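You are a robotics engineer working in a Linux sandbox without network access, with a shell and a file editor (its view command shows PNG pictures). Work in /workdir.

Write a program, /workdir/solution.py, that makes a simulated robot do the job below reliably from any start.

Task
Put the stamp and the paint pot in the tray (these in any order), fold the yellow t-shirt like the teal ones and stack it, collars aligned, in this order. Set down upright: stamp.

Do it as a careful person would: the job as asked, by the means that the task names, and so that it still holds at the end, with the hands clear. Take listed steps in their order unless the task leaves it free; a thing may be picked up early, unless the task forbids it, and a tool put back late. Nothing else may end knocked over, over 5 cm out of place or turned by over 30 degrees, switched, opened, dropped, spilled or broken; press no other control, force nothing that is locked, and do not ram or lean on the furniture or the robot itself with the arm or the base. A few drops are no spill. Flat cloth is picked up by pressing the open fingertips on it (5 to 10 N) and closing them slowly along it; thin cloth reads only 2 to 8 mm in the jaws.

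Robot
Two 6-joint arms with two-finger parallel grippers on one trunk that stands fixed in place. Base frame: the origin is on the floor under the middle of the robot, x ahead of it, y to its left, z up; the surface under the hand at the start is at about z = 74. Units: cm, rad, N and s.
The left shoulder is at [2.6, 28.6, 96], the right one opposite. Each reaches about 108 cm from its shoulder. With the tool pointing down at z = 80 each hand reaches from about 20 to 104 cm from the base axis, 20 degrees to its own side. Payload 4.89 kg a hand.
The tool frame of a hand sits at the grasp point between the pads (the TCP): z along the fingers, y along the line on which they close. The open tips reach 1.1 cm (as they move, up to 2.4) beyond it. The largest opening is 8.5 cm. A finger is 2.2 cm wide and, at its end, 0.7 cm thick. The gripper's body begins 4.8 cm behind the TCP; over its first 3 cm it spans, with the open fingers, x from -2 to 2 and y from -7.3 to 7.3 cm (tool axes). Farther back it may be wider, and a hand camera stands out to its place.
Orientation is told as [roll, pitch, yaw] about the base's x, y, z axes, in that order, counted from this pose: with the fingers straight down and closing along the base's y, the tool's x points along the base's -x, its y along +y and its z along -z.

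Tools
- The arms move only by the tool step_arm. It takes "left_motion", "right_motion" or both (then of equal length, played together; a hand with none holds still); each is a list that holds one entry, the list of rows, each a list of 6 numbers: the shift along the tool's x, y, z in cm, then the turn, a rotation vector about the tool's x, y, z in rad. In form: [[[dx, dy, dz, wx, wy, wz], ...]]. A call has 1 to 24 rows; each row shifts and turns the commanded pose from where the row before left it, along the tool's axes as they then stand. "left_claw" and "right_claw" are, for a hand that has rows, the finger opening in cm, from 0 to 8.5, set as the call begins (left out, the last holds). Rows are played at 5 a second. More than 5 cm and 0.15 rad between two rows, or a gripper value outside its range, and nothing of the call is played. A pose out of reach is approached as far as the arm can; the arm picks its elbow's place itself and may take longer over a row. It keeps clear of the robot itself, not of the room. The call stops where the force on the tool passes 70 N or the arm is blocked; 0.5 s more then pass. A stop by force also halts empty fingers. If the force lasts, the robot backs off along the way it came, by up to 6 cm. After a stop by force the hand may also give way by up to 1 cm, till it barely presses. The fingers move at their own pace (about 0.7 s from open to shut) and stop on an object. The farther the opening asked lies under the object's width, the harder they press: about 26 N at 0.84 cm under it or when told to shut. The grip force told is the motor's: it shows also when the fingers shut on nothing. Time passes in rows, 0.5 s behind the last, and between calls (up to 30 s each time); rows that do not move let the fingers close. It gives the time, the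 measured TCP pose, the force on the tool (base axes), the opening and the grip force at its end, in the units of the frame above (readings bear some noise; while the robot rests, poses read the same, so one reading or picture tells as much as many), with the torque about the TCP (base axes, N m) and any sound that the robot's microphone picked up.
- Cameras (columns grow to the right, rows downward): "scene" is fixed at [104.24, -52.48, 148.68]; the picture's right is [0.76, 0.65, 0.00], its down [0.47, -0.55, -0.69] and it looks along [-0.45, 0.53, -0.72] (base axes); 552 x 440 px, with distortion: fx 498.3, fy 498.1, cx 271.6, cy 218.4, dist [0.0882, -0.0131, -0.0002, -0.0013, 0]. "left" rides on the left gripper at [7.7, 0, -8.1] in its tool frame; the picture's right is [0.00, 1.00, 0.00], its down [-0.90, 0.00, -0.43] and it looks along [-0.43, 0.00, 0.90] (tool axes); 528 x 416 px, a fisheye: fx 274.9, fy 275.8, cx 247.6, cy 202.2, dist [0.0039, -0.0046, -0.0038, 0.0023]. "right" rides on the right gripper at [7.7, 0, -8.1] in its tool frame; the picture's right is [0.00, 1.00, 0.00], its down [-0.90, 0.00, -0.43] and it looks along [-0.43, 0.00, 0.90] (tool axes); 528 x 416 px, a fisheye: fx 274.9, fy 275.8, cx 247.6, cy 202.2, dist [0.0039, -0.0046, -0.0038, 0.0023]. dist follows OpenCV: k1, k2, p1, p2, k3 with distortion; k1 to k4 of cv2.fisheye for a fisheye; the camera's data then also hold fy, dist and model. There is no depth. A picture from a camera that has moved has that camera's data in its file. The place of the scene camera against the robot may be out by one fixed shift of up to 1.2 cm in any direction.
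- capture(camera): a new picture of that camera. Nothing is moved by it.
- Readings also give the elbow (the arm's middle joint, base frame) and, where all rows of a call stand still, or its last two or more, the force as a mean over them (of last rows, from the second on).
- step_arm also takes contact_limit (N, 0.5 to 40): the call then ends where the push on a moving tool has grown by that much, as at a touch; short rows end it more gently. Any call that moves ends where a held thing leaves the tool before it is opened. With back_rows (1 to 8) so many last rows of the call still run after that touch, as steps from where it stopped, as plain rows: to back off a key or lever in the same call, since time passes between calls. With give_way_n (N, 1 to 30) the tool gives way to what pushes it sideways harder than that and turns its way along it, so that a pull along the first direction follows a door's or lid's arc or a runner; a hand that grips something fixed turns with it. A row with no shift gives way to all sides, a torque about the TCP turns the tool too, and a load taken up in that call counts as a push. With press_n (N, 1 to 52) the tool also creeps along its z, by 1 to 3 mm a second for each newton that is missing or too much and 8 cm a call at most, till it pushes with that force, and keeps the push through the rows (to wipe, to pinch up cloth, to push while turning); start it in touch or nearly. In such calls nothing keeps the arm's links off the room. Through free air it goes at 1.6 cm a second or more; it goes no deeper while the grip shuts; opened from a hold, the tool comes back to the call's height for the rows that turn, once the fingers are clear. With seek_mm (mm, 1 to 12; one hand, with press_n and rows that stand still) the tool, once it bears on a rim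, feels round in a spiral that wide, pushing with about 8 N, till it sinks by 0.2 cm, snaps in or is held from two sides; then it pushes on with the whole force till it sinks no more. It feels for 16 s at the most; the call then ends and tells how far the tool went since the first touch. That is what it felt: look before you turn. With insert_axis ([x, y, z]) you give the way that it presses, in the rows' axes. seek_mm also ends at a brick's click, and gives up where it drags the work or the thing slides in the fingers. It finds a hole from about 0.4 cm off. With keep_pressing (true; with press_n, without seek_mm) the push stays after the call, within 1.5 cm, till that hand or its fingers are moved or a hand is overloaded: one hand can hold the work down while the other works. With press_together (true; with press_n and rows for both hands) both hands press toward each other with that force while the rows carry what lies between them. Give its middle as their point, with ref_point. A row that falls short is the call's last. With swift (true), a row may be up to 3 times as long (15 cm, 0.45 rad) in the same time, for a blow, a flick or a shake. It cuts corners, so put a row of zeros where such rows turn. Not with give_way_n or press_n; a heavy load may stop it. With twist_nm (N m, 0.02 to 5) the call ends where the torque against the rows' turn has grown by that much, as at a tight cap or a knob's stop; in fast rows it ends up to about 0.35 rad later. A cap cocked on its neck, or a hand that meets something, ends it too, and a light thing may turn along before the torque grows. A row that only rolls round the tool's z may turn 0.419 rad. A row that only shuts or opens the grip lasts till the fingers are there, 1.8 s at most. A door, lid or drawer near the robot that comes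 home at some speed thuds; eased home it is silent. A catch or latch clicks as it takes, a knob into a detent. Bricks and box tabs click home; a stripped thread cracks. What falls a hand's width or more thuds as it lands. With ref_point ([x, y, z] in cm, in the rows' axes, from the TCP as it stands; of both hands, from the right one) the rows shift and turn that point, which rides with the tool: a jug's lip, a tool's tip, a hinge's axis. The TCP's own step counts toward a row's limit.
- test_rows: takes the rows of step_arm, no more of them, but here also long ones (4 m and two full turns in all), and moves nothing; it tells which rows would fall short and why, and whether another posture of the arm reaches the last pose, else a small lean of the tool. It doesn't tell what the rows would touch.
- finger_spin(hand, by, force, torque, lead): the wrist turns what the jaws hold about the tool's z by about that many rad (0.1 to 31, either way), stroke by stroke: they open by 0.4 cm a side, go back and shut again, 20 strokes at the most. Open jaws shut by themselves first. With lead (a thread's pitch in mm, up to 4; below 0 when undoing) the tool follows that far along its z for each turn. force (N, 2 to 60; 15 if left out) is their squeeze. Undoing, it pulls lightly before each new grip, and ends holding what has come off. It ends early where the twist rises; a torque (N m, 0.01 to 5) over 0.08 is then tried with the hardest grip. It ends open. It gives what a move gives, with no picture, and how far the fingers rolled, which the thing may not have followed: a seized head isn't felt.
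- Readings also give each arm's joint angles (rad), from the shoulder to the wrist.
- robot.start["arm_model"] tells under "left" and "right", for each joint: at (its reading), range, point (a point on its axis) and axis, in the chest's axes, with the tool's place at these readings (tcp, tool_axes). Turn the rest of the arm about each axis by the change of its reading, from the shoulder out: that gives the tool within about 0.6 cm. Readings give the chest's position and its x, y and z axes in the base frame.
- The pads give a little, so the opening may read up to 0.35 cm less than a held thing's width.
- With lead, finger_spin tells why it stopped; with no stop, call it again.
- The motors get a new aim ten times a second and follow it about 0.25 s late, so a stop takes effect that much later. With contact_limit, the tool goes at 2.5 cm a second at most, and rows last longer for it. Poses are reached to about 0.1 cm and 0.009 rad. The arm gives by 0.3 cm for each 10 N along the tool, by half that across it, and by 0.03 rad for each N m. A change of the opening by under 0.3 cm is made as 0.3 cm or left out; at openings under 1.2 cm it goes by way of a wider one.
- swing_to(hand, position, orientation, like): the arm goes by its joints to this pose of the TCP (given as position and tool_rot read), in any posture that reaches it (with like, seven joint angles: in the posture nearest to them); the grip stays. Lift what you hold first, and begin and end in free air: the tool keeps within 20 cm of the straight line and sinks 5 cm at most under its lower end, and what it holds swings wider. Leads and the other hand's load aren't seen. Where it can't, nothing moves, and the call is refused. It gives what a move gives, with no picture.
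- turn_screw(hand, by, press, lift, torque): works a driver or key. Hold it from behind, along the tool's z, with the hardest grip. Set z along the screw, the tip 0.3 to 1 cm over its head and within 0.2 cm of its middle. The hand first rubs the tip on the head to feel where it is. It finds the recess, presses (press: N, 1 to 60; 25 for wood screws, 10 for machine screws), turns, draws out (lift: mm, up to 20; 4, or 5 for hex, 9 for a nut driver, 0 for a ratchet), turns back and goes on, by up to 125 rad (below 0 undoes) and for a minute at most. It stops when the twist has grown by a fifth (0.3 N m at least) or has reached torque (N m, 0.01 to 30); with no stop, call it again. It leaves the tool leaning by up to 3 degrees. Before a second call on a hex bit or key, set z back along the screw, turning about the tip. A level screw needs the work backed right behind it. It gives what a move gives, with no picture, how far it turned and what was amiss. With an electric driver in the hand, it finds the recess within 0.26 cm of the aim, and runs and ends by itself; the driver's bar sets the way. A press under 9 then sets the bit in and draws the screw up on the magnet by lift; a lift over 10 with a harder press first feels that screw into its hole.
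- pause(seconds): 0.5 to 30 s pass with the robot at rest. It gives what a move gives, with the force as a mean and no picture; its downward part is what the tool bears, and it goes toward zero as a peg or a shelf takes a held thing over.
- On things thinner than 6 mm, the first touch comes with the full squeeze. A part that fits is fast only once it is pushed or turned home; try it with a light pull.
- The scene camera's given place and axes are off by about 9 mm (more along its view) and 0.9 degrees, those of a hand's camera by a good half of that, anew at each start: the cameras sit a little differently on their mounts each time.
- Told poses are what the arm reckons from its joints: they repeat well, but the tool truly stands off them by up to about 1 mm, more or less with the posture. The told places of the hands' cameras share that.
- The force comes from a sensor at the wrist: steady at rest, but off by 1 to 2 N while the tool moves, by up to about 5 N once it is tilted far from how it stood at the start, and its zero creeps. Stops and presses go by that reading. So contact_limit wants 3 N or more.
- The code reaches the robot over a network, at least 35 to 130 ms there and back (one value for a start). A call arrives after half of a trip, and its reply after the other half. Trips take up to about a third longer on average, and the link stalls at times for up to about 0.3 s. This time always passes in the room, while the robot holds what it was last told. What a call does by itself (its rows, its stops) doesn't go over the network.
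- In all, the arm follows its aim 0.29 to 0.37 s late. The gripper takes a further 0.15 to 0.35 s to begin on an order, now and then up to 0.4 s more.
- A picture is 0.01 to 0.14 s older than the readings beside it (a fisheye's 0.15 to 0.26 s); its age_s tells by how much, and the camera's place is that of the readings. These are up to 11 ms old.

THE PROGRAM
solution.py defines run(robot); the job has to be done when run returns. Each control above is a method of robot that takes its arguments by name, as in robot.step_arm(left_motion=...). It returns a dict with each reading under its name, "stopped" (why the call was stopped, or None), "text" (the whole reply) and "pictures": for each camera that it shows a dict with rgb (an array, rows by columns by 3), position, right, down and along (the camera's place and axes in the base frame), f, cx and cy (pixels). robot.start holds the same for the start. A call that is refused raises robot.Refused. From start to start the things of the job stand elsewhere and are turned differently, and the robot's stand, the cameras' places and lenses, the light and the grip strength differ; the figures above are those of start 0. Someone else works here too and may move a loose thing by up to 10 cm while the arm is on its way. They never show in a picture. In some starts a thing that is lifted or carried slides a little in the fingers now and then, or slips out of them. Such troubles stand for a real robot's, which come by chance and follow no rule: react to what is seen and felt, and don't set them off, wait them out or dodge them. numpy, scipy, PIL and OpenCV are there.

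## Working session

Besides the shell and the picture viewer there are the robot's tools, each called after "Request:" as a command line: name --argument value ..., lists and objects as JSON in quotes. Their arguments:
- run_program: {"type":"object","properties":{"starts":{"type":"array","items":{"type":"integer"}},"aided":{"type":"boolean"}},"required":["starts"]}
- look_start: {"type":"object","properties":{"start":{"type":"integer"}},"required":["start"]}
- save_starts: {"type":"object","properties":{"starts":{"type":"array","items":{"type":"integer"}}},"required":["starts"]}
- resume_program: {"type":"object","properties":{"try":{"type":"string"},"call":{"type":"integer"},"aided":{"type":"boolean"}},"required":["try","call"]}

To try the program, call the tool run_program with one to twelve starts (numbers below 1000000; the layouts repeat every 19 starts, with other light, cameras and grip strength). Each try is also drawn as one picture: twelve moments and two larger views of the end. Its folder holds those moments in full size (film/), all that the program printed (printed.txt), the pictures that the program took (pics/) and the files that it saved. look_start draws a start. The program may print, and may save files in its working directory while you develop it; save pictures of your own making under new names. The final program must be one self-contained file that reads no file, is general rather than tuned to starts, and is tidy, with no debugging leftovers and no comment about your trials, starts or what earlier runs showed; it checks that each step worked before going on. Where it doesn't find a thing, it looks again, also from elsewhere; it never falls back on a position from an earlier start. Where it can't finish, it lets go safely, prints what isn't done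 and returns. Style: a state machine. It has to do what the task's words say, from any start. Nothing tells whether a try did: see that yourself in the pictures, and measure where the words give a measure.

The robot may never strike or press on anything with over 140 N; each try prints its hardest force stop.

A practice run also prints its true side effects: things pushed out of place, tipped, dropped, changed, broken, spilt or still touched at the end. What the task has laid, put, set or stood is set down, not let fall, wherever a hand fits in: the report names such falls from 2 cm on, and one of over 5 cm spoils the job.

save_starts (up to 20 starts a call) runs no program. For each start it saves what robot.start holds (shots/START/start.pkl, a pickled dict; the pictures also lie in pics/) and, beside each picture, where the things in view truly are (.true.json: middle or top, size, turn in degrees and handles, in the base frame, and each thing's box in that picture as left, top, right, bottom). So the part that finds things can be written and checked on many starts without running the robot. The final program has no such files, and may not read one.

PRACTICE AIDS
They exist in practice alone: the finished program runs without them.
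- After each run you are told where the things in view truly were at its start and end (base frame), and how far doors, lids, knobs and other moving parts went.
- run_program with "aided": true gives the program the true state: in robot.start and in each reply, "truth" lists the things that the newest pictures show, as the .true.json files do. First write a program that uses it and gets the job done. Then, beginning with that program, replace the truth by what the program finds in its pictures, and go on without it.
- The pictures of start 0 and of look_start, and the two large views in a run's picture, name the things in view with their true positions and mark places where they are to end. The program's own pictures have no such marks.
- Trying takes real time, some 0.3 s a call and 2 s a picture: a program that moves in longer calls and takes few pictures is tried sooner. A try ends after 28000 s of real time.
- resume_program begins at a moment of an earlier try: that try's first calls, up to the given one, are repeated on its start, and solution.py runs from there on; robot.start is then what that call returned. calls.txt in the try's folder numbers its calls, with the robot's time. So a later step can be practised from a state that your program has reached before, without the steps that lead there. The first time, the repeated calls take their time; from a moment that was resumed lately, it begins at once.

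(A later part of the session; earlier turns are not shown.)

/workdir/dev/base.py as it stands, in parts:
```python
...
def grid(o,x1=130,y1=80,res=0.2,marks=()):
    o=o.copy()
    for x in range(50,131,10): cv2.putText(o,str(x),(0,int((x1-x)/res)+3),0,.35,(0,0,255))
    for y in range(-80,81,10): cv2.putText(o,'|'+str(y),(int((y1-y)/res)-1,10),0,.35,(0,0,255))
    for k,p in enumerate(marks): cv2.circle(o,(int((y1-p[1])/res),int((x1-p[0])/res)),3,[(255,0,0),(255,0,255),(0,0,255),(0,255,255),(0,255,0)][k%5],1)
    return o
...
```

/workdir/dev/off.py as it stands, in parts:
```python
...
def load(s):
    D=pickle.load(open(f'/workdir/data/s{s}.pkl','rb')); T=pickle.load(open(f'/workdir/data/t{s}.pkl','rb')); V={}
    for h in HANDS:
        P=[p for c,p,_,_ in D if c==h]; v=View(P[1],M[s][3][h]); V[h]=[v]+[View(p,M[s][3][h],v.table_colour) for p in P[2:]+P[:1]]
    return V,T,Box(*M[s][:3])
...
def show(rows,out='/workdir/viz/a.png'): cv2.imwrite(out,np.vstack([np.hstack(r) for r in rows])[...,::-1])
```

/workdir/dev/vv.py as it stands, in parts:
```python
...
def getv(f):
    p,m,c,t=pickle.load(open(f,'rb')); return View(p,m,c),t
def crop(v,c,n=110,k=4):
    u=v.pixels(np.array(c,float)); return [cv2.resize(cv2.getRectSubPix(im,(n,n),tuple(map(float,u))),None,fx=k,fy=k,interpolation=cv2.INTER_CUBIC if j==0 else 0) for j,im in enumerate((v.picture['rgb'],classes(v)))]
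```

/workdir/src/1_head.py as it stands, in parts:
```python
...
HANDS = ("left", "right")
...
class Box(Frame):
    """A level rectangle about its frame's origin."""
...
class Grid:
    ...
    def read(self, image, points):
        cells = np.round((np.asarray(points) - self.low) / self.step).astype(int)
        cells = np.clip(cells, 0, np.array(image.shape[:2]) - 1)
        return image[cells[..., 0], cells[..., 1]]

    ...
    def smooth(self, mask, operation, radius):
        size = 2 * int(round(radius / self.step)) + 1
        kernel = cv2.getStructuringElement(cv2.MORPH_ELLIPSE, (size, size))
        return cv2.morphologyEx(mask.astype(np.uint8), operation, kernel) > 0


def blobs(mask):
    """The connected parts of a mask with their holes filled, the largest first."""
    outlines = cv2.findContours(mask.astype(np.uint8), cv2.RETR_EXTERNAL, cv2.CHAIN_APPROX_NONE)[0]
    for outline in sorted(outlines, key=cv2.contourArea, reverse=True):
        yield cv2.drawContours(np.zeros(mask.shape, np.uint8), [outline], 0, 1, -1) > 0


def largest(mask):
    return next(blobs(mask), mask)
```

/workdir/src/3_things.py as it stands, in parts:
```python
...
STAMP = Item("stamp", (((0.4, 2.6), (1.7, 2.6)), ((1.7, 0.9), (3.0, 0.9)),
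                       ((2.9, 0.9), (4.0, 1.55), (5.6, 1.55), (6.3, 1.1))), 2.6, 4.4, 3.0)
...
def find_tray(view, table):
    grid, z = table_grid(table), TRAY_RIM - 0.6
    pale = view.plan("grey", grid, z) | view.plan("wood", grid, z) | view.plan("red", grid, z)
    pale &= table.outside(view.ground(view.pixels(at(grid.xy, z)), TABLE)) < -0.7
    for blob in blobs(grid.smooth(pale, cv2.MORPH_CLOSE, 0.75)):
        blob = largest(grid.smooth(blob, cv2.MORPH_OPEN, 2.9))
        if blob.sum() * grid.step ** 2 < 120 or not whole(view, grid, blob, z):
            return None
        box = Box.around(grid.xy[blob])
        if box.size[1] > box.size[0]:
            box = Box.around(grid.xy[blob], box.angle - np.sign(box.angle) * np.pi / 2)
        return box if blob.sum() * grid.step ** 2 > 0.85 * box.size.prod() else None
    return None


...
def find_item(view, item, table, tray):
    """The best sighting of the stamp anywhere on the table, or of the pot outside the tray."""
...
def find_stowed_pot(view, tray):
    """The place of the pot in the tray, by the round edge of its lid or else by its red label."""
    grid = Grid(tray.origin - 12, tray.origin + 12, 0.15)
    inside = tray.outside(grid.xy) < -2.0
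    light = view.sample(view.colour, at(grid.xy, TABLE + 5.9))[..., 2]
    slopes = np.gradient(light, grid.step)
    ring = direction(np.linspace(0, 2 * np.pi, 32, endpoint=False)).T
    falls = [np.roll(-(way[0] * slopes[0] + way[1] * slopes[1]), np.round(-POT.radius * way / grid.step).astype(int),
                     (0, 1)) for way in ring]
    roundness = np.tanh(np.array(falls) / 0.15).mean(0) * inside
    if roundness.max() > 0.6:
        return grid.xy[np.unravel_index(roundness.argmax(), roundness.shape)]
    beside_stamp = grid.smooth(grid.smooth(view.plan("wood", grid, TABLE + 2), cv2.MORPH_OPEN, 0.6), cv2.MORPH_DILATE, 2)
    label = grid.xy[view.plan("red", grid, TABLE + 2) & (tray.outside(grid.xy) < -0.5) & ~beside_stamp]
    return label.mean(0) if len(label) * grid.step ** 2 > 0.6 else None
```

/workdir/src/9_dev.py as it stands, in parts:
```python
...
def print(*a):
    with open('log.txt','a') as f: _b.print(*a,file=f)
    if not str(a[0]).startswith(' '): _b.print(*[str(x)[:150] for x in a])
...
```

```bash
cd /workdir && cat src/6_job.py
```

```text
# ---------------------------------------------------------------- the job

CLOTH_LEVEL = TABLE + 0.5
PINCH_HEIGHT = 2.9  # the TCP above the surface when the open fingertips near it
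Errand = namedtuple("Errand", "item sighting slot obstacles")
LANE = 57.0  # the width between pile and tray in which the shirt is spread


class Job:
    """The state machine. Each state is a method that does one step, checks it and names the next state."""

    # state: (how often it may be entered, where to go on after a setback in it)
    STATES = {
        "survey": (3, "survey"),
        "check_tray": (16, "check_tray"),
        "put_away": (16, "check_tray"),
        "make_room": (14, "make_room"),
        "gather": (8, "make_room"),
        "inspect": (24, "make_room"),
        "lay_again": (18, "make_room"),
        "fold_sides": (6, "make_room"),
        "return_tray": (10, "return_tray"),
        "fold_half": (6, "make_room"),
        "stack": (5, "make_room"),
        "check_stack": (12, "check_stack"),
    }

    def __init__(self, robot):
        self.robot, self.arms = robot, Arms(robot)
        self.visits = Counter()
        self.mounts = {hand: np.zeros(6) for hand in HANDS}
        self.table_colours = dict.fromkeys(HANDS)
        self.table = self.tray = self.pile = self.edge = None
        self.middle = 0.0  # the y about which the hands work
        self.tray_home = None  # where the tray stood, while it is pushed aside
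        self.errand = self.laid_from = self.grips = None
        self.stowed, self.stacked = [], False

    def run(self, state="survey"):
        while state != "done":
            limit, fallback = self.STATES[state]
            self.visits[state] += 1
            if self.visits[state] > limit:
                print(f"Giving up: '{state}' was tried {limit} times.")
                break
            try:
                state = self.enter(state)
            except (Setback, self.robot.Refused) as trouble:
                print(f"{state}: {trouble}")
                self.let_go()
                state = fallback
        self.let_go()
        undone = [f"the {item.name} is not in the tray" for item in (STAMP, POT) if item.name not in self.stowed]
        undone += ["the yellow t-shirt is not folded and stacked neatly"] * (not self.stacked)
        undone += ["the tray is not back in its place"] * (self.tray_home is not None)
        print("Not done: " + "; ".join(undone) if undone else "Done.")

    def enter(self, state):
        return getattr(self, state)()

    def let_go(self):
        """Set down whatever the hands hold, open them and take them up."""
        arms = self.arms
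        for hand in HANDS:
            try:
                if arms.holds(hand):
                    point = arms.aim[hand].point
                    if arms.gap(hand) < 2 and point[2] > CLEAR:
                        point = at((self.edge + 18, self.middle + 12 * SIDE[hand]), CLEAR)
                        arms.move({hand: [free_pose(hand, point)]})
                    arms.move({hand: [at(point, TABLE + PINCH_HEIGHT)]}, contact_limit=5)
                if arms.opening[hand] == 0:
                    arms.stay([hand], min(OPEN, arms.gap(hand) + 3))
                if arms.aim[hand].point[2] < CLEAR:
                    arms.move({hand: arms.overhead(hand, arms.aim[hand])[:1]})
            except (Setback, self.robot.Refused) as trouble:
                print(f"letting go: {trouble}")

    # ------------------------------------------------------------ looking

    def view(self, hand):
        view = View(self.arms.picture(hand), self.mounts[hand], self.table_colours[hand])
        self.table_colours[hand] = view.table_colour
        return view

    def parking(self, hand, y):
        """A pose that leaves the other hand room to work at this y."""
        return free_pose(hand, (56, SIDE[hand] * max(SIDE[hand] * y + 34, 20), TABLE + 32))

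    def travel(self, ways, opening=None, **options):
        """Take empty hands overhead to their poses; a hand that is not named gets out of the way."""
        ways = {hand: self.arms.overhead(hand, *way) for hand, way in ways.items()}
        opening = None if opening is None else dict.fromkeys(ways, opening)
        for hand, way in list(ways.items()):
            other = OTHER[hand]
            if other not in ways and not self.arms.holds(other):
                ways[other] = self.arms.overhead(other, self.parking(other, way[-1].point[1]))[:2]
        return self.arms.move(ways, opening, **options)

    def look(self, hand, centre, radius=14.0, height=42.0):
        pose = lookout(hand, np.asarray(centre, float), radius, height)
        if self.arms.opening[hand] < OPEN and self.arms.aim[hand].point[2] < TABLE + 7:
            self.arms.move({hand: self.arms.overhead(hand, pose)[:1]})
        self.travel({hand: [pose]}, OPEN, rest=2)
        self.arms.aim[hand] = self.arms.pose(hand)
        return self.view(hand)

    def views_of(self, centre, radius=14.0, height=42.0):
        """Views of a place: from overhead first, then wider ones from both sides."""
        centre = np.asarray(centre, float)
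        near = "left" if centre[1] > 0 else "right"
        yield self.look(near, centre, radius, height)
        yield self.look(near, centre + (0, 14 * SIDE[near]), 26, 54)
        yield self.look(OTHER[near], centre + (0, -14 * SIDE[near]), 26, 54)

    def seek(self, name, finder, views):
        for view in views:
            found = finder(view)
            if found is not None:
                return found
        raise Setback(f"the {name} is not seen")

    def see_tray(self):
        self.tray = self.seek("tray", lambda view: find_tray(view, self.table), self.views_of(self.tray.origin, 18, 46))
        return self.tray

    def see_pile(self):
        self.pile = self.seek("pile", lambda view: find_pile(view, self.table, TABLE + 3.3),
                              self.views_of(self.pile.origin, 19, 46))
        return self.pile

    def see_cloth(self, centre, radius=26.0, height=54.0, z=CLOTH_LEVEL):
        """The whole shirt; where a picture cuts it off, the next is taken over what that one shows."""
        centre = np.asarray(centre, float)
        hand = "left" if centre[1] > 0 else "right"
        for attempt in range(4):
            cloth = Cloth(self.look(hand, centre, radius, height), self.table, z)
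            if cloth.area > 150 and cloth.whole:
                return cloth
            if cloth.area > 50:
                centre = (cloth.points.min(0) + cloth.points.max(0)) / 2
            radius, height = max(radius, 26) + 2, 54
            hand = OTHER[hand] if attempt else hand
        raise Setback("the yellow t-shirt is not seen whole")

    def survey(self):
        """Look over the table from three stands; find its outline, the camera mounts, tray and pile."""
        views = {hand: [] for hand in HANDS}
        aside = 5 * self.visits["survey"] - 5
        for x, y, z, heading in ((80, 24, 116, 1.3), (66, 28, 124, 0.0), (80, 26, 116, -1.3)):
            self.travel({hand: [free_pose(hand, (x, SIDE[hand] * (y + aside), z), SIDE[hand] * heading, 0.05)]
                         for hand in HANDS}, OPEN, rest=2)
            for hand in HANDS:
                views[hand].append(self.view(hand))
        self.table, self.mounts = calibrate(views)
        self.edge = self.table.corners()[2:, 0].mean()
        views = views["left"] + views["right"]
        self.tray = self.seek("tray", lambda view: find_tray(view, self.table), views)
        grid = table_grid(self.table, 1.0)
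        teal = largest(np.any([view.plan("teal", grid, TABLE + 3) for view in views], axis=0))
        if teal.sum() < 200:
            raise Setback("the pile is not seen")
        self.pile = Box.around(grid.xy[teal])
        self.see_pile()
        return "check_tray"

    # ------------------------------------------------------------ stamp and paint pot

    def check_tray(self):
        """See where stamp and pot are, and choose the next to be put away."""
        loose, stowed, tray = {}, {}, None
        for view in self.views_of(self.tray.origin + (4, -10), 24, 52):
            tray = tray or find_tray(view, self.table)
            for item in {STAMP, POT} - {*loose, *stowed} if tray else ():
                sighting = find_item(view, item, self.table, tray)
                if sighting and sighting.lying is None and tray.outside(sighting.place) < -2.0:
                    stowed[item] = sighting.place
                elif sighting:
                    loose[item] = sighting
                elif item is POT and (place := find_stowed_pot(view, tray)) is not None:
                    stowed[item] = place
            if len(loose) + len(stowed) == 2:
                break
        else:
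            raise Setback("the tray, the stamp or the paint pot is not seen")
        self.tray, self.stowed = tray, [item.name for item in stowed]
        if not loose:
            return "done" if self.stacked else "make_room"
        item = min(loose, key=lambda item: length(loose[item].place - tray.origin))
        other = POT if item is STAMP else STAMP
        other = stowed[other] if other in stowed else loose[other].place
        slots = tray.world([(sign * (tray.size[0] / 2 - 5.2), 0) for sign in (1, -1)])
        grid = table_grid(self.table, 0.7)
        tall = view.plan("yellow", grid, TABLE + 2.5) | view.plan("teal", grid, TABLE + 3)
        obstacles = np.vstack([grid.xy[tall], other + 2.6 * direction(np.arange(0, 6.2, 0.4)).T])
        self.errand = Errand(item, loose[item], max(slots, key=lambda slot: length(slot - other)), obstacles)
        return "put_away"

    def free_spot(self):
        """A clear place near the table's edge, where both hands can work."""
        spots = np.array([(self.edge + x, y) for x in (9, 13) for y in range(-20, 37, 2)], float)
        room = np.minimum(length(spots[:, None] - self.errand.obstacles).min(1), self.tray.outside(spots))
        return spots[np.argmax(np.minimum(room, 11) - 0.03 * length(spots - self.errand.sighting.place))]

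    def plan_upright(self, goal, floor):
        """A hand and its poses to take a standing item to a goal, with the fingers clear of other things."""
        item, sighting, _, obstacles = self.errand
        start, end = at(sighting.place, TABLE + item.grip_height), at(goal, floor + item.grip_height)
        plans = []
        for hand, heading, lean in product(HANDS, np.arange(-1.5, 1.6, 0.25), np.arange(0, 0.56, 0.05)):
            pick = Pose(start, tool_axes(heading, lean))
            drop = Pose(end, tool_axes(np.clip(outward(hand, goal) if lean else 0.0, heading - 1, heading + 1), lean))
            if all(reaches(hand, pose.point + lift * UP, pose.axes) for pose in (pick, drop) for lift in (0, 5)):
                fingers = sighting.place + np.outer((1, -1), pick.axes[:2, 1]) * (item.grip_width / 2 + 2)
                room = length(obstacles[:, None] - fingers).min()
                plans.append((3 * lean + 0.3 * abs(heading) + max(0, 3.5 - room) + (hand == "right"), hand, pick, drop))
        return min(plans, key=lambda plan: plan[0])[1:] if plans else None

    def plan_fallen(self):
        """A hand and its poses to stand a fallen item up, or first to lay it crosswise in a clear place."""
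        item, (place, lying, _), _, obstacles = self.errand
        spot = self.free_spot()
        hands = sorted(HANDS, key=lambda hand: length(place - shoulder(hand)[:2]))
        if abs(np.sin(lying)) > 0.6 and min(length(obstacles - place).min(), self.tray.outside(place)) > 5.5:
            slanted, righted = tool_axes(lying, -0.77), tool_axes(0.0, 0.68)
            pick = Pose(at(place, TABLE + 2.2) - 0.9 * slanted[:, 2], slanted)
            drop = Pose(at(spot, TABLE + item.grip_height) - 0.9 * righted[:, 2], righted)
            for hand in hands:
                if reaches(hand, pick.point, pick.axes):
                    return hand, pick, drop
        for hand, lean in product(hands, np.arange(0, 0.56, 0.05)):
            heading = easy_heading(hand, lying)
            pick = Pose(at(place, TABLE + 2.9), tool_axes(heading, lean))
            if reaches(hand, pick.point, pick.axes):
                return hand, pick, Pose(at(spot, TABLE + 2.9), tool_axes(np.copysign(np.pi / 2, heading), lean))
        return None

    def carry_way(self, start, goal):
        """A place to carry an item through, and how high: low wherever there is a way round things."""
        def room(points):
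            return length(points[:, None] - self.errand.obstacles).min()

        needed = min(self.errand.item.radius + 2.0, room(np.array([start, goal])) - 0.4)
        across = direction(bearing(goal - start) + np.pi / 2)
        for detour, share in product((0, 4, -4, 8, -8), (0.5, 0.15)):
            via = start + share * (goal - start) + detour * across
            if room(np.vstack([np.linspace(start, via, 12), np.linspace(via, goal, 12)])) > needed:
                return via, 3.8
        return (start + goal) / 2, 9.5

    def put_away(self):
        """Take the chosen item to its slot, or a step toward it, and set it down by touch."""
        item, sighting, slot, _ = self.errand
        arms, stands = self.arms, sighting.lying is None
        if stands:
            plan = self.plan_upright(slot, TRAY_FLOOR) or self.plan_upright(self.free_spot(), TABLE)
        else:
            plan = self.plan_fallen()
        if plan is None:
            raise Setback(f"the {item.name} is out of reach")
        hand, pick, drop = plan
        self.travel({hand: [Pose(pick.point - 10 * pick.axes[:, 2], pick.axes)]}, OPEN, rest=2)
        closer = find_item(self.view(hand), item, self.table, self.tray)
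        if closer is None and stands:
            raise Setback(f"the {item.name} is no longer where it was")
        closer = closer or sighting
        if (closer.lying is None) != stands or length(closer.place - sighting.place) > 2.5:
            self.errand = self.errand._replace(sighting=closer)
            return "put_away"
        grip = pick.point + at(closer.place - sighting.place, 0)
        arms.move({hand: [grip - 6 * pick.axes[:, 2]]}, item.grip_width + 2.6)
        arms.move({hand: [grip]}, contact_limit=6)
        early = arms.aim[hand].point - grip
        if length(early) > (1.0 if stands else 2.0):
            raise Setback(f"the fingers met something on their way to the {item.name}")
        arms.stay([hand], 0)
        if abs(arms.gap(hand) - item.grip_width + 0.15) > (0.6 if stands else 1.4):
            raise Setback(f"the {item.name} is not between the fingers")
        via, lift = self.carry_way(grip[:2], drop.point[:2])
        way = [at(place, grip[2] + early[2] + lift) for place in (grip, via, drop.point)]
        arms.move({hand: [*way[:2], Pose(way[2], drop.axes), drop.point + 3.4 * UP]}, step=2)
        if not arms.holds(hand):
            raise Setback(f"the {item.name} slipped out")
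        arms.move({hand: [drop.point - (1.4 if stands else 0.4) * UP]}, contact_limit=4)
< truncated lines 285-301 >
        if self.arms.move({"left": [start - at(2 * way, 0)]}, contact_limit=5):
            raise Setback("the fingers met something beside the tray")
        self.arms.move({"left": [start + at(shift, 0), start + at(shift - 1.5 * way, 0)]}, step=1.5)

    def hem_limit(self, middle):
        """The largest x at which the hands can lay the hem about this y, and then fold its corners in."""
        laying = [farthest(hand, middle + 16 * SIDE[hand]) - 1 for hand in HANDS]
        folding = [max(min(farthest(hand, middle + side * y) for y in (16, 5)) for hand in HANDS) + 0.5
                   for side in (1, -1)]
        return min(laying + folding)

    def lane(self, shift=0.0):
        """The right and the left side of the free lane, and the y at which the shirt is best folded."""
        right, left = self.pile.corners()[:, 1].max(), self.tray.corners()[:, 1].min() + shift
        return right, left, float(np.clip(0.0, right + 24, left - 27))

    def make_room(self):
        """Push the tray aside if the lane beside the pile is too narrow or too far to one side."""
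        def roomy(shift):
            right, left, middle = self.lane(shift)
            return left - right > LANE - 4 and (middle > -1 or self.hem_limit(middle) > self.edge + 35)

        if roomy(0):
            return "gather"
        tray = self.see_tray()
        way = max([*tray.axes, *-tray.axes], key=lambda axis: axis[1])
        spare = self.table.corners()[:, 1].max() - tray.corners()[:, 1].max() - 4
        shift = way / way[1] * min(spare, next((shift + 4 for shift in range(30) if roomy(shift)), 30))
        self.tray_home = tray.origin if self.tray_home is None else self.tray_home
        self.push_tray(shift)
        self.see_tray()
        return "gather" if spare < shift[1] + 1 else "make_room"

    def return_tray(self):
        """Push the tray back to where it stood."""
        if self.tray_home is not None:
            shift = self.tray_home - self.see_tray().origin
            if length(shift) > 2.5:
                way = max([*self.tray.axes, *-self.tray.axes], key=lambda axis: axis @ shift)
                self.push_tray(way * (way @ shift))
                return "return_tray"
            self.tray_home = None
        return "check_stack"

    # ------------------------------------------------------------ handling cloth

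    def pinch(self, grips, headings, opening=4.0, surface=TABLE):
        """Pinch cloth with these hands; one that comes up empty tries again farther in."""
        arms = self.arms
        for attempt in range(3):
            poses = {}
            for hand, grip in grips.items():
                point = at(grip.place + 0.8 * attempt * grip.inward, surface + PINCH_HEIGHT)
                poses[hand] = level_pose(hand, point, headings[hand])
                if poses[hand] is None:
                    raise Setback(f"the cloth at {grip.place.round()} is out of the {hand} hand's reach")
            if attempt:
                arms.stay(grips, 2.0)
                arms.move({hand: [arms.aim[hand].point + 3 * UP] for hand in grips})
                arms.move({hand: [pose.point + 2 * UP, pose] for hand, pose in poses.items()}, opening + attempt)
            else:
                self.travel({hand: [pose] for hand, pose in poses.items()}, opening)
            arms.stay(grips, rows=3, press_n=7)
            arms.stay(grips, 0, press_n=7)
            grips = {hand: grip for hand, grip in grips.items() if not arms.holds(hand)}
            if not grips:
                return
        raise Setback("the fingers do not get hold of the cloth")

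    def carry(self, ways, **options):
        """Move hands of which some hold cloth, and see that they still do."""
        holding = [hand for hand in HANDS if self.arms.holds(hand)]
        touched = self.arms.move(ways, **options)
        if not all(map(self.arms.holds, holding)):
            raise Setback("the cloth slipped out")
        return touched

    def release(self, brushes, opening=3.0):
        """Open the fingers and brush on a little, which flattens the ridge that they pinched up."""
        self.arms.stay(brushes, opening)
        ways = {}
        for hand, brush in brushes.items():
            start = self.arms.aim[hand]
            end = start.point + at(brush, 0.6)
            end = end if reaches(hand, end - at(brush, 0) / 2, start.axes) else start.point
            ways[hand] = [end, end - 4 * start.axes[:, 2]]
        self.arms.move(ways, step=2)

    def gather(self):
        """Take a tip of the shirt, then twice the tip that trails farthest from it, and lay it out."""
        arms = self.arms
        right, left, _ = self.lane()
        self.middle = (right + left) / 2
        cloth = self.see_cloth((self.edge + 24, self.middle - 6), z=TABLE + 1.5)
        centre = cloth.points.mean(0)

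        def merit(places):
            reachable = places[:, 0] < np.array([max(farthest(hand, y) for hand in HANDS) - 3 for y in places[:, 1]])
            crowding = np.maximum(0, 7 - np.minimum(self.pile.outside(places), self.tray.outside(places)))
            return np.where(reachable, length(places - centre) - 2 * crowding, -np.inf)

        grip = cloth.grip(merit, 1.6)
        if grip is None:
            raise Setback("no part of the shirt is within reach")
        hand = "left" if grip.place[1] > 0 else "right"
        self.pinch({hand: grip}, {hand: 0.0})
        foot = np.array([self.edge + 11, self.middle])
        for last in (False, True):
            other = OTHER[hand]
            above = foot + (17, 18 * SIDE[hand])
            start = arms.aim[hand].point
            self.carry({hand: [free_pose(hand, at((start[:2] + foot) / 2, TABLE + 28)),
                               free_pose(hand, at(foot, TABLE + 56)), free_pose(hand, at(above, TABLE + 29))],
                        other: [self.parking(other, self.middle + 6 * SIDE[other])]})
            cloth = Cloth(self.look(other, foot + (0, 8 * SIDE[other]), 15, 42), self.table, CLOTH_LEVEL)
            grip = cloth.grip(lambda p: np.where((p - above) @ (foot - above) > 0, length(p - above), -np.inf), 1.4)
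            if grip is None:
                raise Setback("the trailing tip is not seen")
            self.pinch({other: grip}, {other: 0.0})
            if not last:
                arms.stay([hand], 6.0)
                hand = other
        return self.lay_out({hand: 0.0 for hand in HANDS}, from_hem=False)

    def lay_out(self, headings, from_hem):
        """Hang the shirt from both hands, stretch it, and draw it over the table's edge till it lies."""
        arms, edge = self.arms, self.edge
        right, left, best = self.lane()
        self.middle = best if from_hem else (right + left) / 2
        half = min(length(arms.aim["left"].point - arms.aim["right"].point) / 2 - 1.5, 14 if from_hem else 21)

        def abreast(stations, half):
            return {hand: [free_pose(hand, (x, self.middle + SIDE[hand] * half, z), headings[hand])
                           for x, z in stations] for hand in HANDS}

        start = np.mean([arms.aim[hand].point[0] for hand in HANDS])
        ways = abreast([((start + edge + 12) / 2, TABLE + 26), (edge + 8, TABLE + 48), (edge - 10, TABLE + 46)], half)
        self.carry({hand: [arms.aim[hand].point - 4 * arms.aim[hand].axes[:, 2], *ways[hand]] for hand in HANDS})
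        self.carry({hand: [arms.aim[hand].point + (0, SIDE[hand] * (31 - half), 0)] for hand in HANDS},
                   step=1, contact_limit=3)
        half = (arms.aim["left"].point[1] - arms.aim["right"].point[1]) / 2 - 0.9
        if from_hem:
            end = min(self.hem_limit(self.middle), edge + SHIRT_LENGTH + 2)
        else:
            end = min([edge + 40] + [farthest(hand, self.middle + SIDE[hand] * half) - 1 for hand in HANDS])
        low = TABLE + (3.3 if half < (left - right) / 2 - 5 else 6.5)
        self.carry(abreast([(edge - 10, TABLE + 14), (edge + 12, TABLE + 9), (end - 1, low + 1.7), (end, low)], half))
        self.laid_from = [arms.aim[hand].point[:2] for hand in HANDS]
        self.release({hand: np.array([1.0, SIDE[hand]]) for hand in HANDS}, 2.5)
        return "inspect"

    def can_hold(self, grips):
        left, right = (grips[hand].place for hand in HANDS)
        return (left[1] - right[1] > -8 and length(left - right) > 20
                and all(grip.place[0] < farthest(hand, grip.place[1]) + 0.5 for hand, grip in grips.items()))

    def inspect(self):
        """Recognise how the shirt lies, and choose the two corners that bring it nearer to flat and face down."""
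        cloth = self.see_cloth((self.edge + 22, self.middle))
        drape, match = recognise(cloth, *self.laid_from)
        if match < 0.72:
            return "gather"
        if drape.hangs_from_hem() and match > 0.86 and not cloth.face_up and self.grips and self.grips[1]:
            return "fold_sides"
        hems, sleeves = ([drape.corner(cloth, name, side) for side in (1, -1)] for name in ("hem", "sleeve"))
        pairs = [sleeves]
        if all(hems):
            middle = (hems[0].place + hems[1].place) / 2
            body = Frame(middle, bearing(drape.place(np.array([30.0, 0.0])) - middle))
            ordered = sorted(hems, key=lambda grip: body.local(grip.place)[1], reverse=cloth.face_up)
            if self.can_hold(dict(zip(HANDS, ordered))):
                self.grips = dict(zip(HANDS, ordered)), True
                return "lay_again"
            pairs = list(zip(hems, sleeves))

        def effort(grips):
            outer_hand = "left" if self.middle > 0 else "right"
            hem_outside = any(grips[outer_hand] is hem for hem in hems) and abs(self.middle) > 8
            return max(length(grips[hand].place - shoulder(hand)[:2]) for hand in HANDS) + 15 * hem_outside

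        choices = [dict(zip(HANDS, order)) for pair in pairs if all(pair) for order in (pair, pair[::-1])]
        choices = [grips for grips in choices if self.can_hold(grips)]
        if not choices:
            return "gather"
        self.grips = min(choices, key=effort), False
        return "lay_again"

    def lay_again(self):
        """Pinch the two chosen corners and lay the shirt out from them."""
        grips, from_hem = self.grips
        line = bearing(grips["left"].place - grips["right"].place)
        self.pinch(grips, {hand: easy_heading(hand, line) for hand in HANDS})
        swing = wrap(np.pi / 2 - line)
        headings = {hand: np.clip(wrap(heading_of(self.arms.aim[hand].axes)) + swing, -1.7, 1.7) for hand in HANDS}
        return self.lay_out(headings, from_hem)

    # ------------------------------------------------------------ folding

    def fold_in(self, frame, grip, crease, height):
        """Turn the cloth at a grip over the line that runs beside the frame's axis at `crease`."""
        along, across = frame.local(grip.place)
        goal = frame.world((along, 2 * crease - across))
        own = "left" if crease > 0 else "right"
        hand = own
        if any(place[0] > farthest(own, place[1]) for place in (grip.place, goal)):
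            hand = max(HANDS, key=lambda h: min(farthest(h, place[1]) - place[0] for place in (grip.place, goal)))
        self.pinch({hand: grip}, {hand: frame.angle})
        start = self.arms.aim[hand]
        way = arc(start.point + 0.5 * UP, at(goal, TABLE + 3.5), height)
        heading = heading_of(start.axes)
        self.carry({hand: [free_pose(hand, point, heading) for point in way]}, step=3)
        self.release({hand: -np.sign(crease) * frame.axes[1]})

    def fold_sides(self):
        """Fold the sleeves and then the hem corners in, till the shirt is a strip as wide as the pile."""
        crease = self.pile.size[1] / 2 + 0.2
        centre = (self.edge + 22, self.middle)
        cloth = self.see_cloth(centre)
        frame = cloth.body_frame(np.arange(26, 42, 2.0))
        for side in (1, -1):
            grip = cloth.grip(lambda p: np.where(frame.local(p)[:, 0] < 22, side * frame.local(p)[:, 1], -np.inf), 1.2)
            self.fold_in(frame, grip, side * crease, 0.7 * (side * frame.local(grip.place)[1] - crease))
        cloth = self.see_cloth(centre)
        for side in (1, -1):
            corner = cloth.corner(frame.world((SHIRT_LENGTH - 1, 16 * side)), np.array([0.45, 0.9 * side]) @ frame.axes, 1.1)
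            if corner is None:
                raise Setback("a corner of the hem is not seen")
            grip = Grip(corner.place - 0.7 * frame.axes[0], corner.inward)
            self.fold_in(frame, grip, side * (crease - 0.2), 5.0)
        return "fold_half"

    def fold_half(self):
        """Take the strip by its shoulders, draw it taut, and lay the shoulders over on the hem."""
        arms = self.arms
        centre = (self.edge + 22, self.middle)
        cloth = self.see_cloth(centre)
        frame = cloth.body_frame(np.arange(20, 44, 2.0))
        headings = {hand: frame.angle - SIDE[hand] * np.pi / 2 for hand in HANDS}
        overhang = self.edge - frame.origin[0]
        if overhang > 0.5:
            along = overhang + 3.5
            sides = dict(zip(HANDS[::-1], cloth.sides(frame, [along])[0]))
            self.pinch({hand: Grip(frame.world((along, sides[hand] - 2 * SIDE[hand])), -SIDE[hand] * frame.axes[1])
                        for hand in HANDS}, headings)
            shift = at((overhang + 1.5) * frame.axes[0], 0)
            self.carry({hand: [arms.aim[hand].point + way for way in (1.7 * UP, shift + 1.7 * UP, shift + 0.7 * UP)]
                        for hand in HANDS}, step=2.5)
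            arms.stay(HANDS, 3.5)
            cloth = self.see_cloth(centre)
        local = frame.local(cloth.points)
        collar = np.percentile(local[:, 0], 0.3)
        middle = np.percentile(local[local[:, 0] < collar + 8, 1], (1, 99)).mean()
        ends = {hand: np.percentile(local[np.abs(local[:, 1] - middle - 8.3 * SIDE[hand]) < 1, 0], 0.5) + 1.4
                for hand in HANDS}
        self.pinch({hand: Grip(frame.world((ends[hand], middle + 8.3 * SIDE[hand])), frame.axes[0]) for hand in HANDS},
                   headings, 4.5)
        strip = SHIRT_LENGTH - 1.7
        drawn = (self.edge + 29 - strip - frame.origin[0]) / frame.axes[0, 0]
        ways = {}
        for hand in HANDS:
            inset = ends[hand] - collar
            start = at(frame.world((drawn + inset, 8.6 * SIDE[hand])), TABLE + 4.5)
            end = at(frame.world((drawn + strip - inset + 1.0, 8.6 * SIDE[hand])), TABLE + 4.3)
            ways[hand] = [arms.aim[hand].point + at(-2 * frame.axes[0], 2), start]
            ways[hand] += [free_pose(hand, point, headings[hand]) for point in arc(start, end, 15, 8)]
        self.carry(ways, step=3.5)
        self.release({hand: 3 * frame.axes[0] for hand in HANDS})
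        return "stack"

    def stack(self):
        cloth = self.see_cloth((self.edge + 17, self.middle), 17, 44, TABLE + 1.8)
        return "done"


def run(robot):
    Job(robot).run()
```

```bash
cd /workdir && sed -n 280,305p src/6_job.py && cat dev/vv.py dev/off.py dev/sheet.py && ls dev runs | head -80
```

```text
        way = [at(place, grip[2] + early[2] + lift) for place in (grip, via, drop.point)]
        arms.move({hand: [*way[:2], Pose(way[2], drop.axes), drop.point + 3.4 * UP]}, step=2)
        if not arms.holds(hand):
            raise Setback(f"the {item.name} slipped out")
        arms.move({hand: [drop.point - (1.4 if stands else 0.4) * UP]}, contact_limit=4)
        if stands and arms.aim[hand].point[2] > drop.point[2] + early[2] + 1.3:
            arms.move({hand: [way[2], way[1], Pose(way[0], pick.axes)]}, step=2)
            raise Setback(f"the {item.name} touched down too high")
        arms.stay([hand], item.grip_width + (2.2 if stands else 3.5))
        return "check_tray"

    # ------------------------------------------------------------ room for the shirt

    def push_tray(self, shift):
        """Slide the tray along one of its axes with the sides of both fingers."""
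        tray, way = self.tray, unit(shift)
        half = tray.size[np.abs(tray.axes @ way).argmax()] / 2
        start = at(tray.origin - way * (half + 1.1), TABLE + 2.7)
        pose = level_pose("left", start, easy_heading("left", bearing(way)))
        if pose is None:
            raise Setback("the tray is out of reach")
        self.travel({"left": [Pose(start - at(2 * way, -5), pose.axes)]}, 6.0)
        if self.arms.move({"left": [start - at(2 * way, 0)]}, contact_limit=5):
            raise Setback("the fingers met something beside the tray")
        self.arms.move({"left": [start + at(shift, 0), start + at(shift - 1.5 * way, 0)]}, step=1.5)

import sys
exec(open('/workdir/dev/off.py').read())
def getv(f):
    p,m,c,t=pickle.load(open(f,'rb')); return View(p,m,c),t
def crop(v,c,n=110,k=4):
    u=v.pixels(np.array(c,float)); return [cv2.resize(cv2.getRectSubPix(im,(n,n),tuple(map(float,u))),None,fx=k,fy=k,interpolation=cv2.INTER_CUBIC if j==0 else 0) for j,im in enumerate((v.picture['rgb'],classes(v)))]
import pickle,sys,time,glob
import numpy as np
exec(''.join(open(f).read() for f in sorted(glob.glob('/workdir/src/[1-4]_*.py'))))
np.set_printoptions(suppress=True,linewidth=200,precision=2)
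M=pickle.load(open('/workdir/data/cal.pkl','rb'))
def load(s):
    D=pickle.load(open(f'/workdir/data/s{s}.pkl','rb')); T=pickle.load(open(f'/workdir/data/t{s}.pkl','rb')); V={}
    for h in HANDS:
        P=[p for c,p,_,_ in D if c==h]; v=View(P[1],M[s][3][h]); V[h]=[v]+[View(p,M[s][3][h],v.table_colour) for p in P[2:]+P[:1]]
    return V,T,Box(*M[s][:3])
PAL={'table':(90,70,60),'white':(255,255,255),'yellow':(255,255,0),'teal':(0,200,200),'red':(255,0,0),'wood':(255,130,0)}
def classes(v):
    im=np.zeros(v.rgb.shape,np.uint8)
    for k,c in PAL.items(): im[v.mask(k)]=c
    return im
def show(rows,out='/workdir/viz/a.png'): cv2.imwrite(out,np.vstack([np.hstack(r) for r in rows])[...,::-1])
import sys,cv2,numpy as np,glob
def sheet(fs,out='/workdir/viz/a.png',cols=3,w=528,h=416):
    ims=[]
    for f in fs:
        a=cv2.imread(f); s=min(w/a.shape[1],h/a.shape[0]); a=cv2.resize(a,None,fx=s,fy=s,interpolation=cv2.INTER_AREA if s<1 else cv2.INTER_CUBIC)
        im=np.zeros((h,w,3),np.uint8); im[:min(h,a.shape[0]),:min(w,a.shape[1])]=a[:h,:w]
        p=f.split('/'); r=[x for x in p if '_start' in x]
        cv2.putText(im,(r[0].replace('start','')+' ' if r else '')+p[-1][:-4],(4,14),0,.5,(0,0,255),1,cv2.LINE_AA); ims.append(im)
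    while len(ims)%cols: ims.append(ims[0]*0)
    cv2.imwrite(out,np.vstack([np.hstack(ims[i:i+cols]) for i in range(0,len(ims),cols)]))
if __name__=='__main__':
    a=sys.argv[1:]; kw={}
    while a and '=' in a[0]:
        k,v=a.pop(0).split('='); kw[k]=v if k=='out' else int(v)
    sheet(a,**kw)
dev:
base.py
build.sh
layouts.py
montage.py
off.py
sheet.py
vv.py

runs:
002_start0
003_start0
004_start17
004_start3
005_start17
006_start17
007_start17
008_start17
009_start17
010_start17
011_start17
012_start17
013_start17
014_start17
015_start17
016_start17
017_start0
017_start1
017_start2
017_start3
017_start4
017_start5
017_start6
017_start7
017_start8
017_start9
018_start10
018_start11
018_start12
018_start13
018_start14
018_start15
018_start16
018_start17
018_start18
019_start0
019_start11
019_start12
019_start16
019_start4
019_start7
```

```bash
cd /workdir && python3 - <<'E'
import re
s=open('src/3_things.py').read()
s=s.replace("if roundness.max() > 0.6:","if roundness.max() > 0.72:")
s=s.replace("""    for blob in blobs(grid.smooth(pale, cv2.MORPH_CLOSE, 0.75)):
        blob = largest(grid.smooth(blob, cv2.MORPH_OPEN, 2.9))
        if blob.sum()""","""    for blob in blobs(grid.smooth(pale, cv2.MORPH_CLOSE, 0.75)):
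        if pale[blob].mean() < 0.6:
            continue
        blob = largest(grid.smooth(blob, cv2.MORPH_OPEN, 2.9))
        if blob.sum()""")
open('src/3_things.py','w').write(s)
E
cat > /tmp/t1.py <<'E'
exec(open('/workdir/dev/vv.py').read())
for s in range(19):
    V,T,table=load(s)
    out=[]
    for h in HANDS:
        for v in V[h]:
            t=find_tray(v,table)
            if t is not None: out.append((h[0],t.origin.round(1).tolist(),t.size.round(1).tolist()))
    print(s,out)
rows=[]
for d in sorted(glob.glob('/workdir/runs/019*')):
    st=sorted(glob.glob(d+'/st*.pkl'))[-1]; J=pickle.load(open(st,'rb'))['job']
    table=Box(*J['table'][1:]); tray=Box(*J['tray'][1:])
    f=sorted(glob.glob(d+'/v*.pkl'))
    for g in f[-3:]:
        v,t=getv(g); sg=find_item(v,STAMP,table,tray); tt=[x for x in t or [] if 'stamp' in x['name']]
        print(g[-22:],sg,tt[0].get('centre') if tt else None,find_stowed_pot(v,tray))
        if sg and g==f[-1]: rows.append(np.vstack(crop(v,[*sg.place,77],70,4)))
show([rows])
E
python3 /tmp/t1.py
```

```text
0 [('l', [77.2, 10.4], [19.6, 11.7]), ('l', [77.2, 10.4], [19.5, 11.5]), ('l', [77.4, 10.5], [20.0, 12.6]), ('l', [77.1, 10.4], [20.0, 11.4]), ('r', [77.2, 10.3], [19.9, 12.2]), ('r', [77.1, 10.0], [20.1, 13.0]), ('r', [77.2, 10.2], [19.8, 12.6])]
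1 [('l', [76.3, 62.1], [19.8, 12.0]), ('l', [76.2, 62.0], [19.5, 11.2]), ('l', [76.3, 62.1], [19.8, 11.5])]
2 [('l', [76.2, 22.0], [20.0, 11.2]), ('l', [75.9, 22.1], [19.5, 11.5]), ('l', [76.2, 21.9], [20.0, 12.0]), ('l', [76.3, 22.0], [20.2, 11.2]), ('r', [76.0, 21.9], [19.8, 12.5]), ('r', [76.3, 22.0], [20.2, 13.2])]
3 [('l', [76.4, 42.2], [19.5, 11.5]), ('l', [76.2, 42.0], [19.2, 11.5]), ('l', [76.4, 42.1], [20.0, 11.2]), ('l', [76.5, 42.1], [19.8, 11.2]), ('r', [76.4, 42.7], [20.0, 13.0]), ('r', [76.5, 42.3], [20.2, 13.2])]
4 [('l', [76.1, 61.9], [19.8, 12.0]), ('l', [75.9, 61.8], [19.5, 11.2]), ('l', [76.1, 62.2], [19.8, 11.5])]
5 [('l', [76.4, 22.1], [19.5, 11.2]), ('l', [76.1, 22.3], [19.5, 11.2]), ('l', [76.4, 22.1], [20.0, 11.8]), ('l', [76.4, 22.1], [20.0, 11.2]), ('r', [76.2, 22.0], [19.8, 12.5])]
6 [('l', [81.1, 56.8], [19.5, 11.8]), ('l', [81.1, 56.8], [19.5, 11.2]), ('l', [80.9, 57.1], [19.8, 11.2]), ('l', [80.9, 57.1], [20.8, 11.2])]
7 [('l', [76.0, 21.9], [19.8, 11.2]), ('l', [75.9, 22.2], [19.5, 11.2]), ('l', [76.0, 22.2], [19.8, 11.8]), ('l', [76.1, 22.2], [19.5, 11.2]), ('r', [76.1, 21.5], [19.5, 13.5])]
8 [('l', [76.2, 32.1], [19.5, 11.3]), ('l', [76.0, 32.3], [19.5, 11.5]), ('l', [76.1, 32.3], [19.8, 11.5]), ('l', [76.3, 32.1], [19.2, 11.3]), ('r', [76.1, 31.9], [19.8, 12.8])]
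9 [('l', [81.2, 32.1], [20.0, 11.3]), ('l', [81.2, 32.2], [19.5, 11.5]), ('r', [81.1, 31.8], [19.8, 12.8])]
10 [('l', [81.1, 42.2], [19.8, 11.2]), ('l', [81.0, 42.0], [19.5, 11.8]), ('l', [81.1, 42.4], [19.8, 12.0]), ('l', [81.0, 42.1], [20.0, 11.5]), ('l', [81.0, 42.2], [20.5, 11.2]), ('r', [81.1, 42.2], [19.8, 13.2])]
11 [('l', [86.4, 11.9], [19.8, 11.3]), ('l', [86.2, 12.1], [19.5, 12.5]), ('l', [86.2, 12.1], [19.5, 11.0]), ('l', [86.4, 11.9], [20.8, 11.3]), ('r', [86.4, 12.1], [19.8, 12.0]), ('r', [86.1, 11.8], [20.2, 13.0])]
12 [('l', [83.3, 18.1], [19.2, 12.0]), ('l', [83.1, 18.0], [20.0, 11.8]), ('l', [83.3, 18.3], [19.3, 11.4]), ('r', [83.3, 17.9], [20.6, 11.5]), ('r', [83.3, 17.9], [21.9, 11.5])]
13 [('l', [86.0, 32.0], [19.8, 11.0]), ('l', [86.3, 32.1], [19.2, 11.8]), ('l', [86.3, 32.3], [19.2, 11.5]), ('r', [86.1, 31.8], [20.0, 12.5])]
14 [('l', [86.0, 37.0], [19.8, 11.3]), ('l', [86.1, 36.7], [19.5, 11.8]), ('l', [86.0, 37.1], [19.2, 11.5]), ('l', [86.1, 37.0], [20.0, 11.3]), ('r', [86.0, 36.8], [19.8, 13.0])]
15 [('l', [87.7, 22.5], [19.6, 12.0]), ('l', [87.6, 22.7], [20.4, 11.5]), ('l', [87.7, 22.8], [19.5, 11.6]), ('r', [87.6, 22.6], [20.4, 12.3])]
16 [('l', [79.4, 20.7], [19.7, 11.4]), ('l', [79.3, 21.0], [19.5, 11.5]), ('r', [79.3, 20.3], [19.6, 13.3])]
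17 [('l', [76.2, 42.1], [19.5, 11.5]), ('l', [76.2, 41.8], [19.5, 11.5]), ('l', [76.2, 42.2], [20.0, 11.2])]
18 [('l', [81.1, 37.1], [19.8, 11.3]), ('l', [81.1, 36.8], [19.2, 11.8]), ('l', [81.1, 37.1], [19.2, 11.8]), ('l', [81.3, 37.1], [20.0, 11.3]), ('r', [81.0, 36.9], [20.1, 12.9]), ('r', [81.0, 37.0], [20.0, 13.0])]
ns/019_start0/v035.pkl Sighting(place=array([81.65, 11.19]), lying=None, match=np.float64(0.7758591771125793)) [81.4, 11.2, 77.5] None
ns/019_start0/v037.pkl Sighting(place=array([81.32, 11.24]), lying=None, match=np.float64(0.8123809099197388)) [81.4, 11.2, 77.5] None
ns/019_start0/v043.pkl Sighting(place=array([79.69, 28.96]), lying=None, match=np.float64(0.7964787483215332)) [79.8, 28.7, 77.5] [71.03 27.5 ]
s/019_start11/v053.pkl Sighting(place=array([93.99,  6.24]), lying=np.float64(1.1301580693699318), match=np.float64(0.8255585432052612)) [92.9, 5.2, 77.3] None
s/019_start11/v057.pkl Sighting(place=array([93.98,  6.27]), lying=np.float64(1.139738670702652), match=np.float64(0.8100786209106445)) [92.9, 5.2, 77.3] None
s/019_start11/v061.pkl Sighting(place=array([93.95,  6.21]), lying=np.float64(1.119884522504325), match=np.float64(0.8126285076141357)) [92.9, 5.2, 77.3] None
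s/019_start12/v043.pkl Sighting(place=array([95.25, 42.99]), lying=None, match=np.float64(0.8226478099822998)) [94.9, 42.7, 77.5] [91.02 34.49]
s/019_start12/v045.pkl Sighting(place=array([95.19, 42.85]), lying=None, match=np.float64(0.758529543876648)) [94.9, 42.7, 77.5] [91.17 34.49]
s/019_start12/v047.pkl Sighting(place=array([95.41, 43.15]), lying=None, match=np.float64(0.7661334276199341)) [94.9, 42.7, 77.5] [91.17 34.64]
s/019_start16/v037.pkl Sighting(place=array([75.02, 21.87]), lying=None, match=np.float64(0.8389999270439148)) [74.7, 21.8, 77.5] None
s/019_start16/v043.pkl Sighting(place=array([77.14, 33.45]), lying=None, match=np.float64(0.8199034929275513)) [77.0, 33.3, 77.5] [86.1  31.26]
s/019_start16/v045.pkl Sighting(place=array([77.51, 33.16]), lying=None, match=np.float64(0.8045030236244202)) [77.0, 33.3, 77.5] [85.95 31.26]
ns/019_start4/v139.pkl Sighting(place=array([71.67, 61.99]), lying=None, match=np.float64(0.7577620148658752)) [71.6, 62.0, 77.5] [80.53 61.95]
ns/019_start4/v141.pkl Sighting(place=array([71.77, 61.94]), lying=None, match=np.float64(0.7365913987159729)) [71.6, 62.0, 77.5] [80.53 62.1 ]
ns/019_start4/v143.pkl Sighting(place=array([71.72, 63.05]), lying=None, match=np.float64(0.7672526836395264)) [71.6, 62.0, 77.5] [80.53 62.25]
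ns/019_start7/v136.pkl Sighting(place=array([ 85.94, -15.26]), lying=None, match=np.float64(0.9490159749984741)) [85.9, -15.2, 77.1] [71.35 22.25]
ns/019_start7/v138.pkl Sighting(place=array([ 85.85, -15.32]), lying=None, match=np.float64(0.9419354200363159)) [85.9, -15.2, 77.1] [71.2 22.1]
ns/019_start7/v140.pkl Sighting(place=array([ 85.86, -15.25]), lying=None, match=np.float64(0.9419415593147278)) [85.9, -15.2, 77.1] [71.2  22.25]
```

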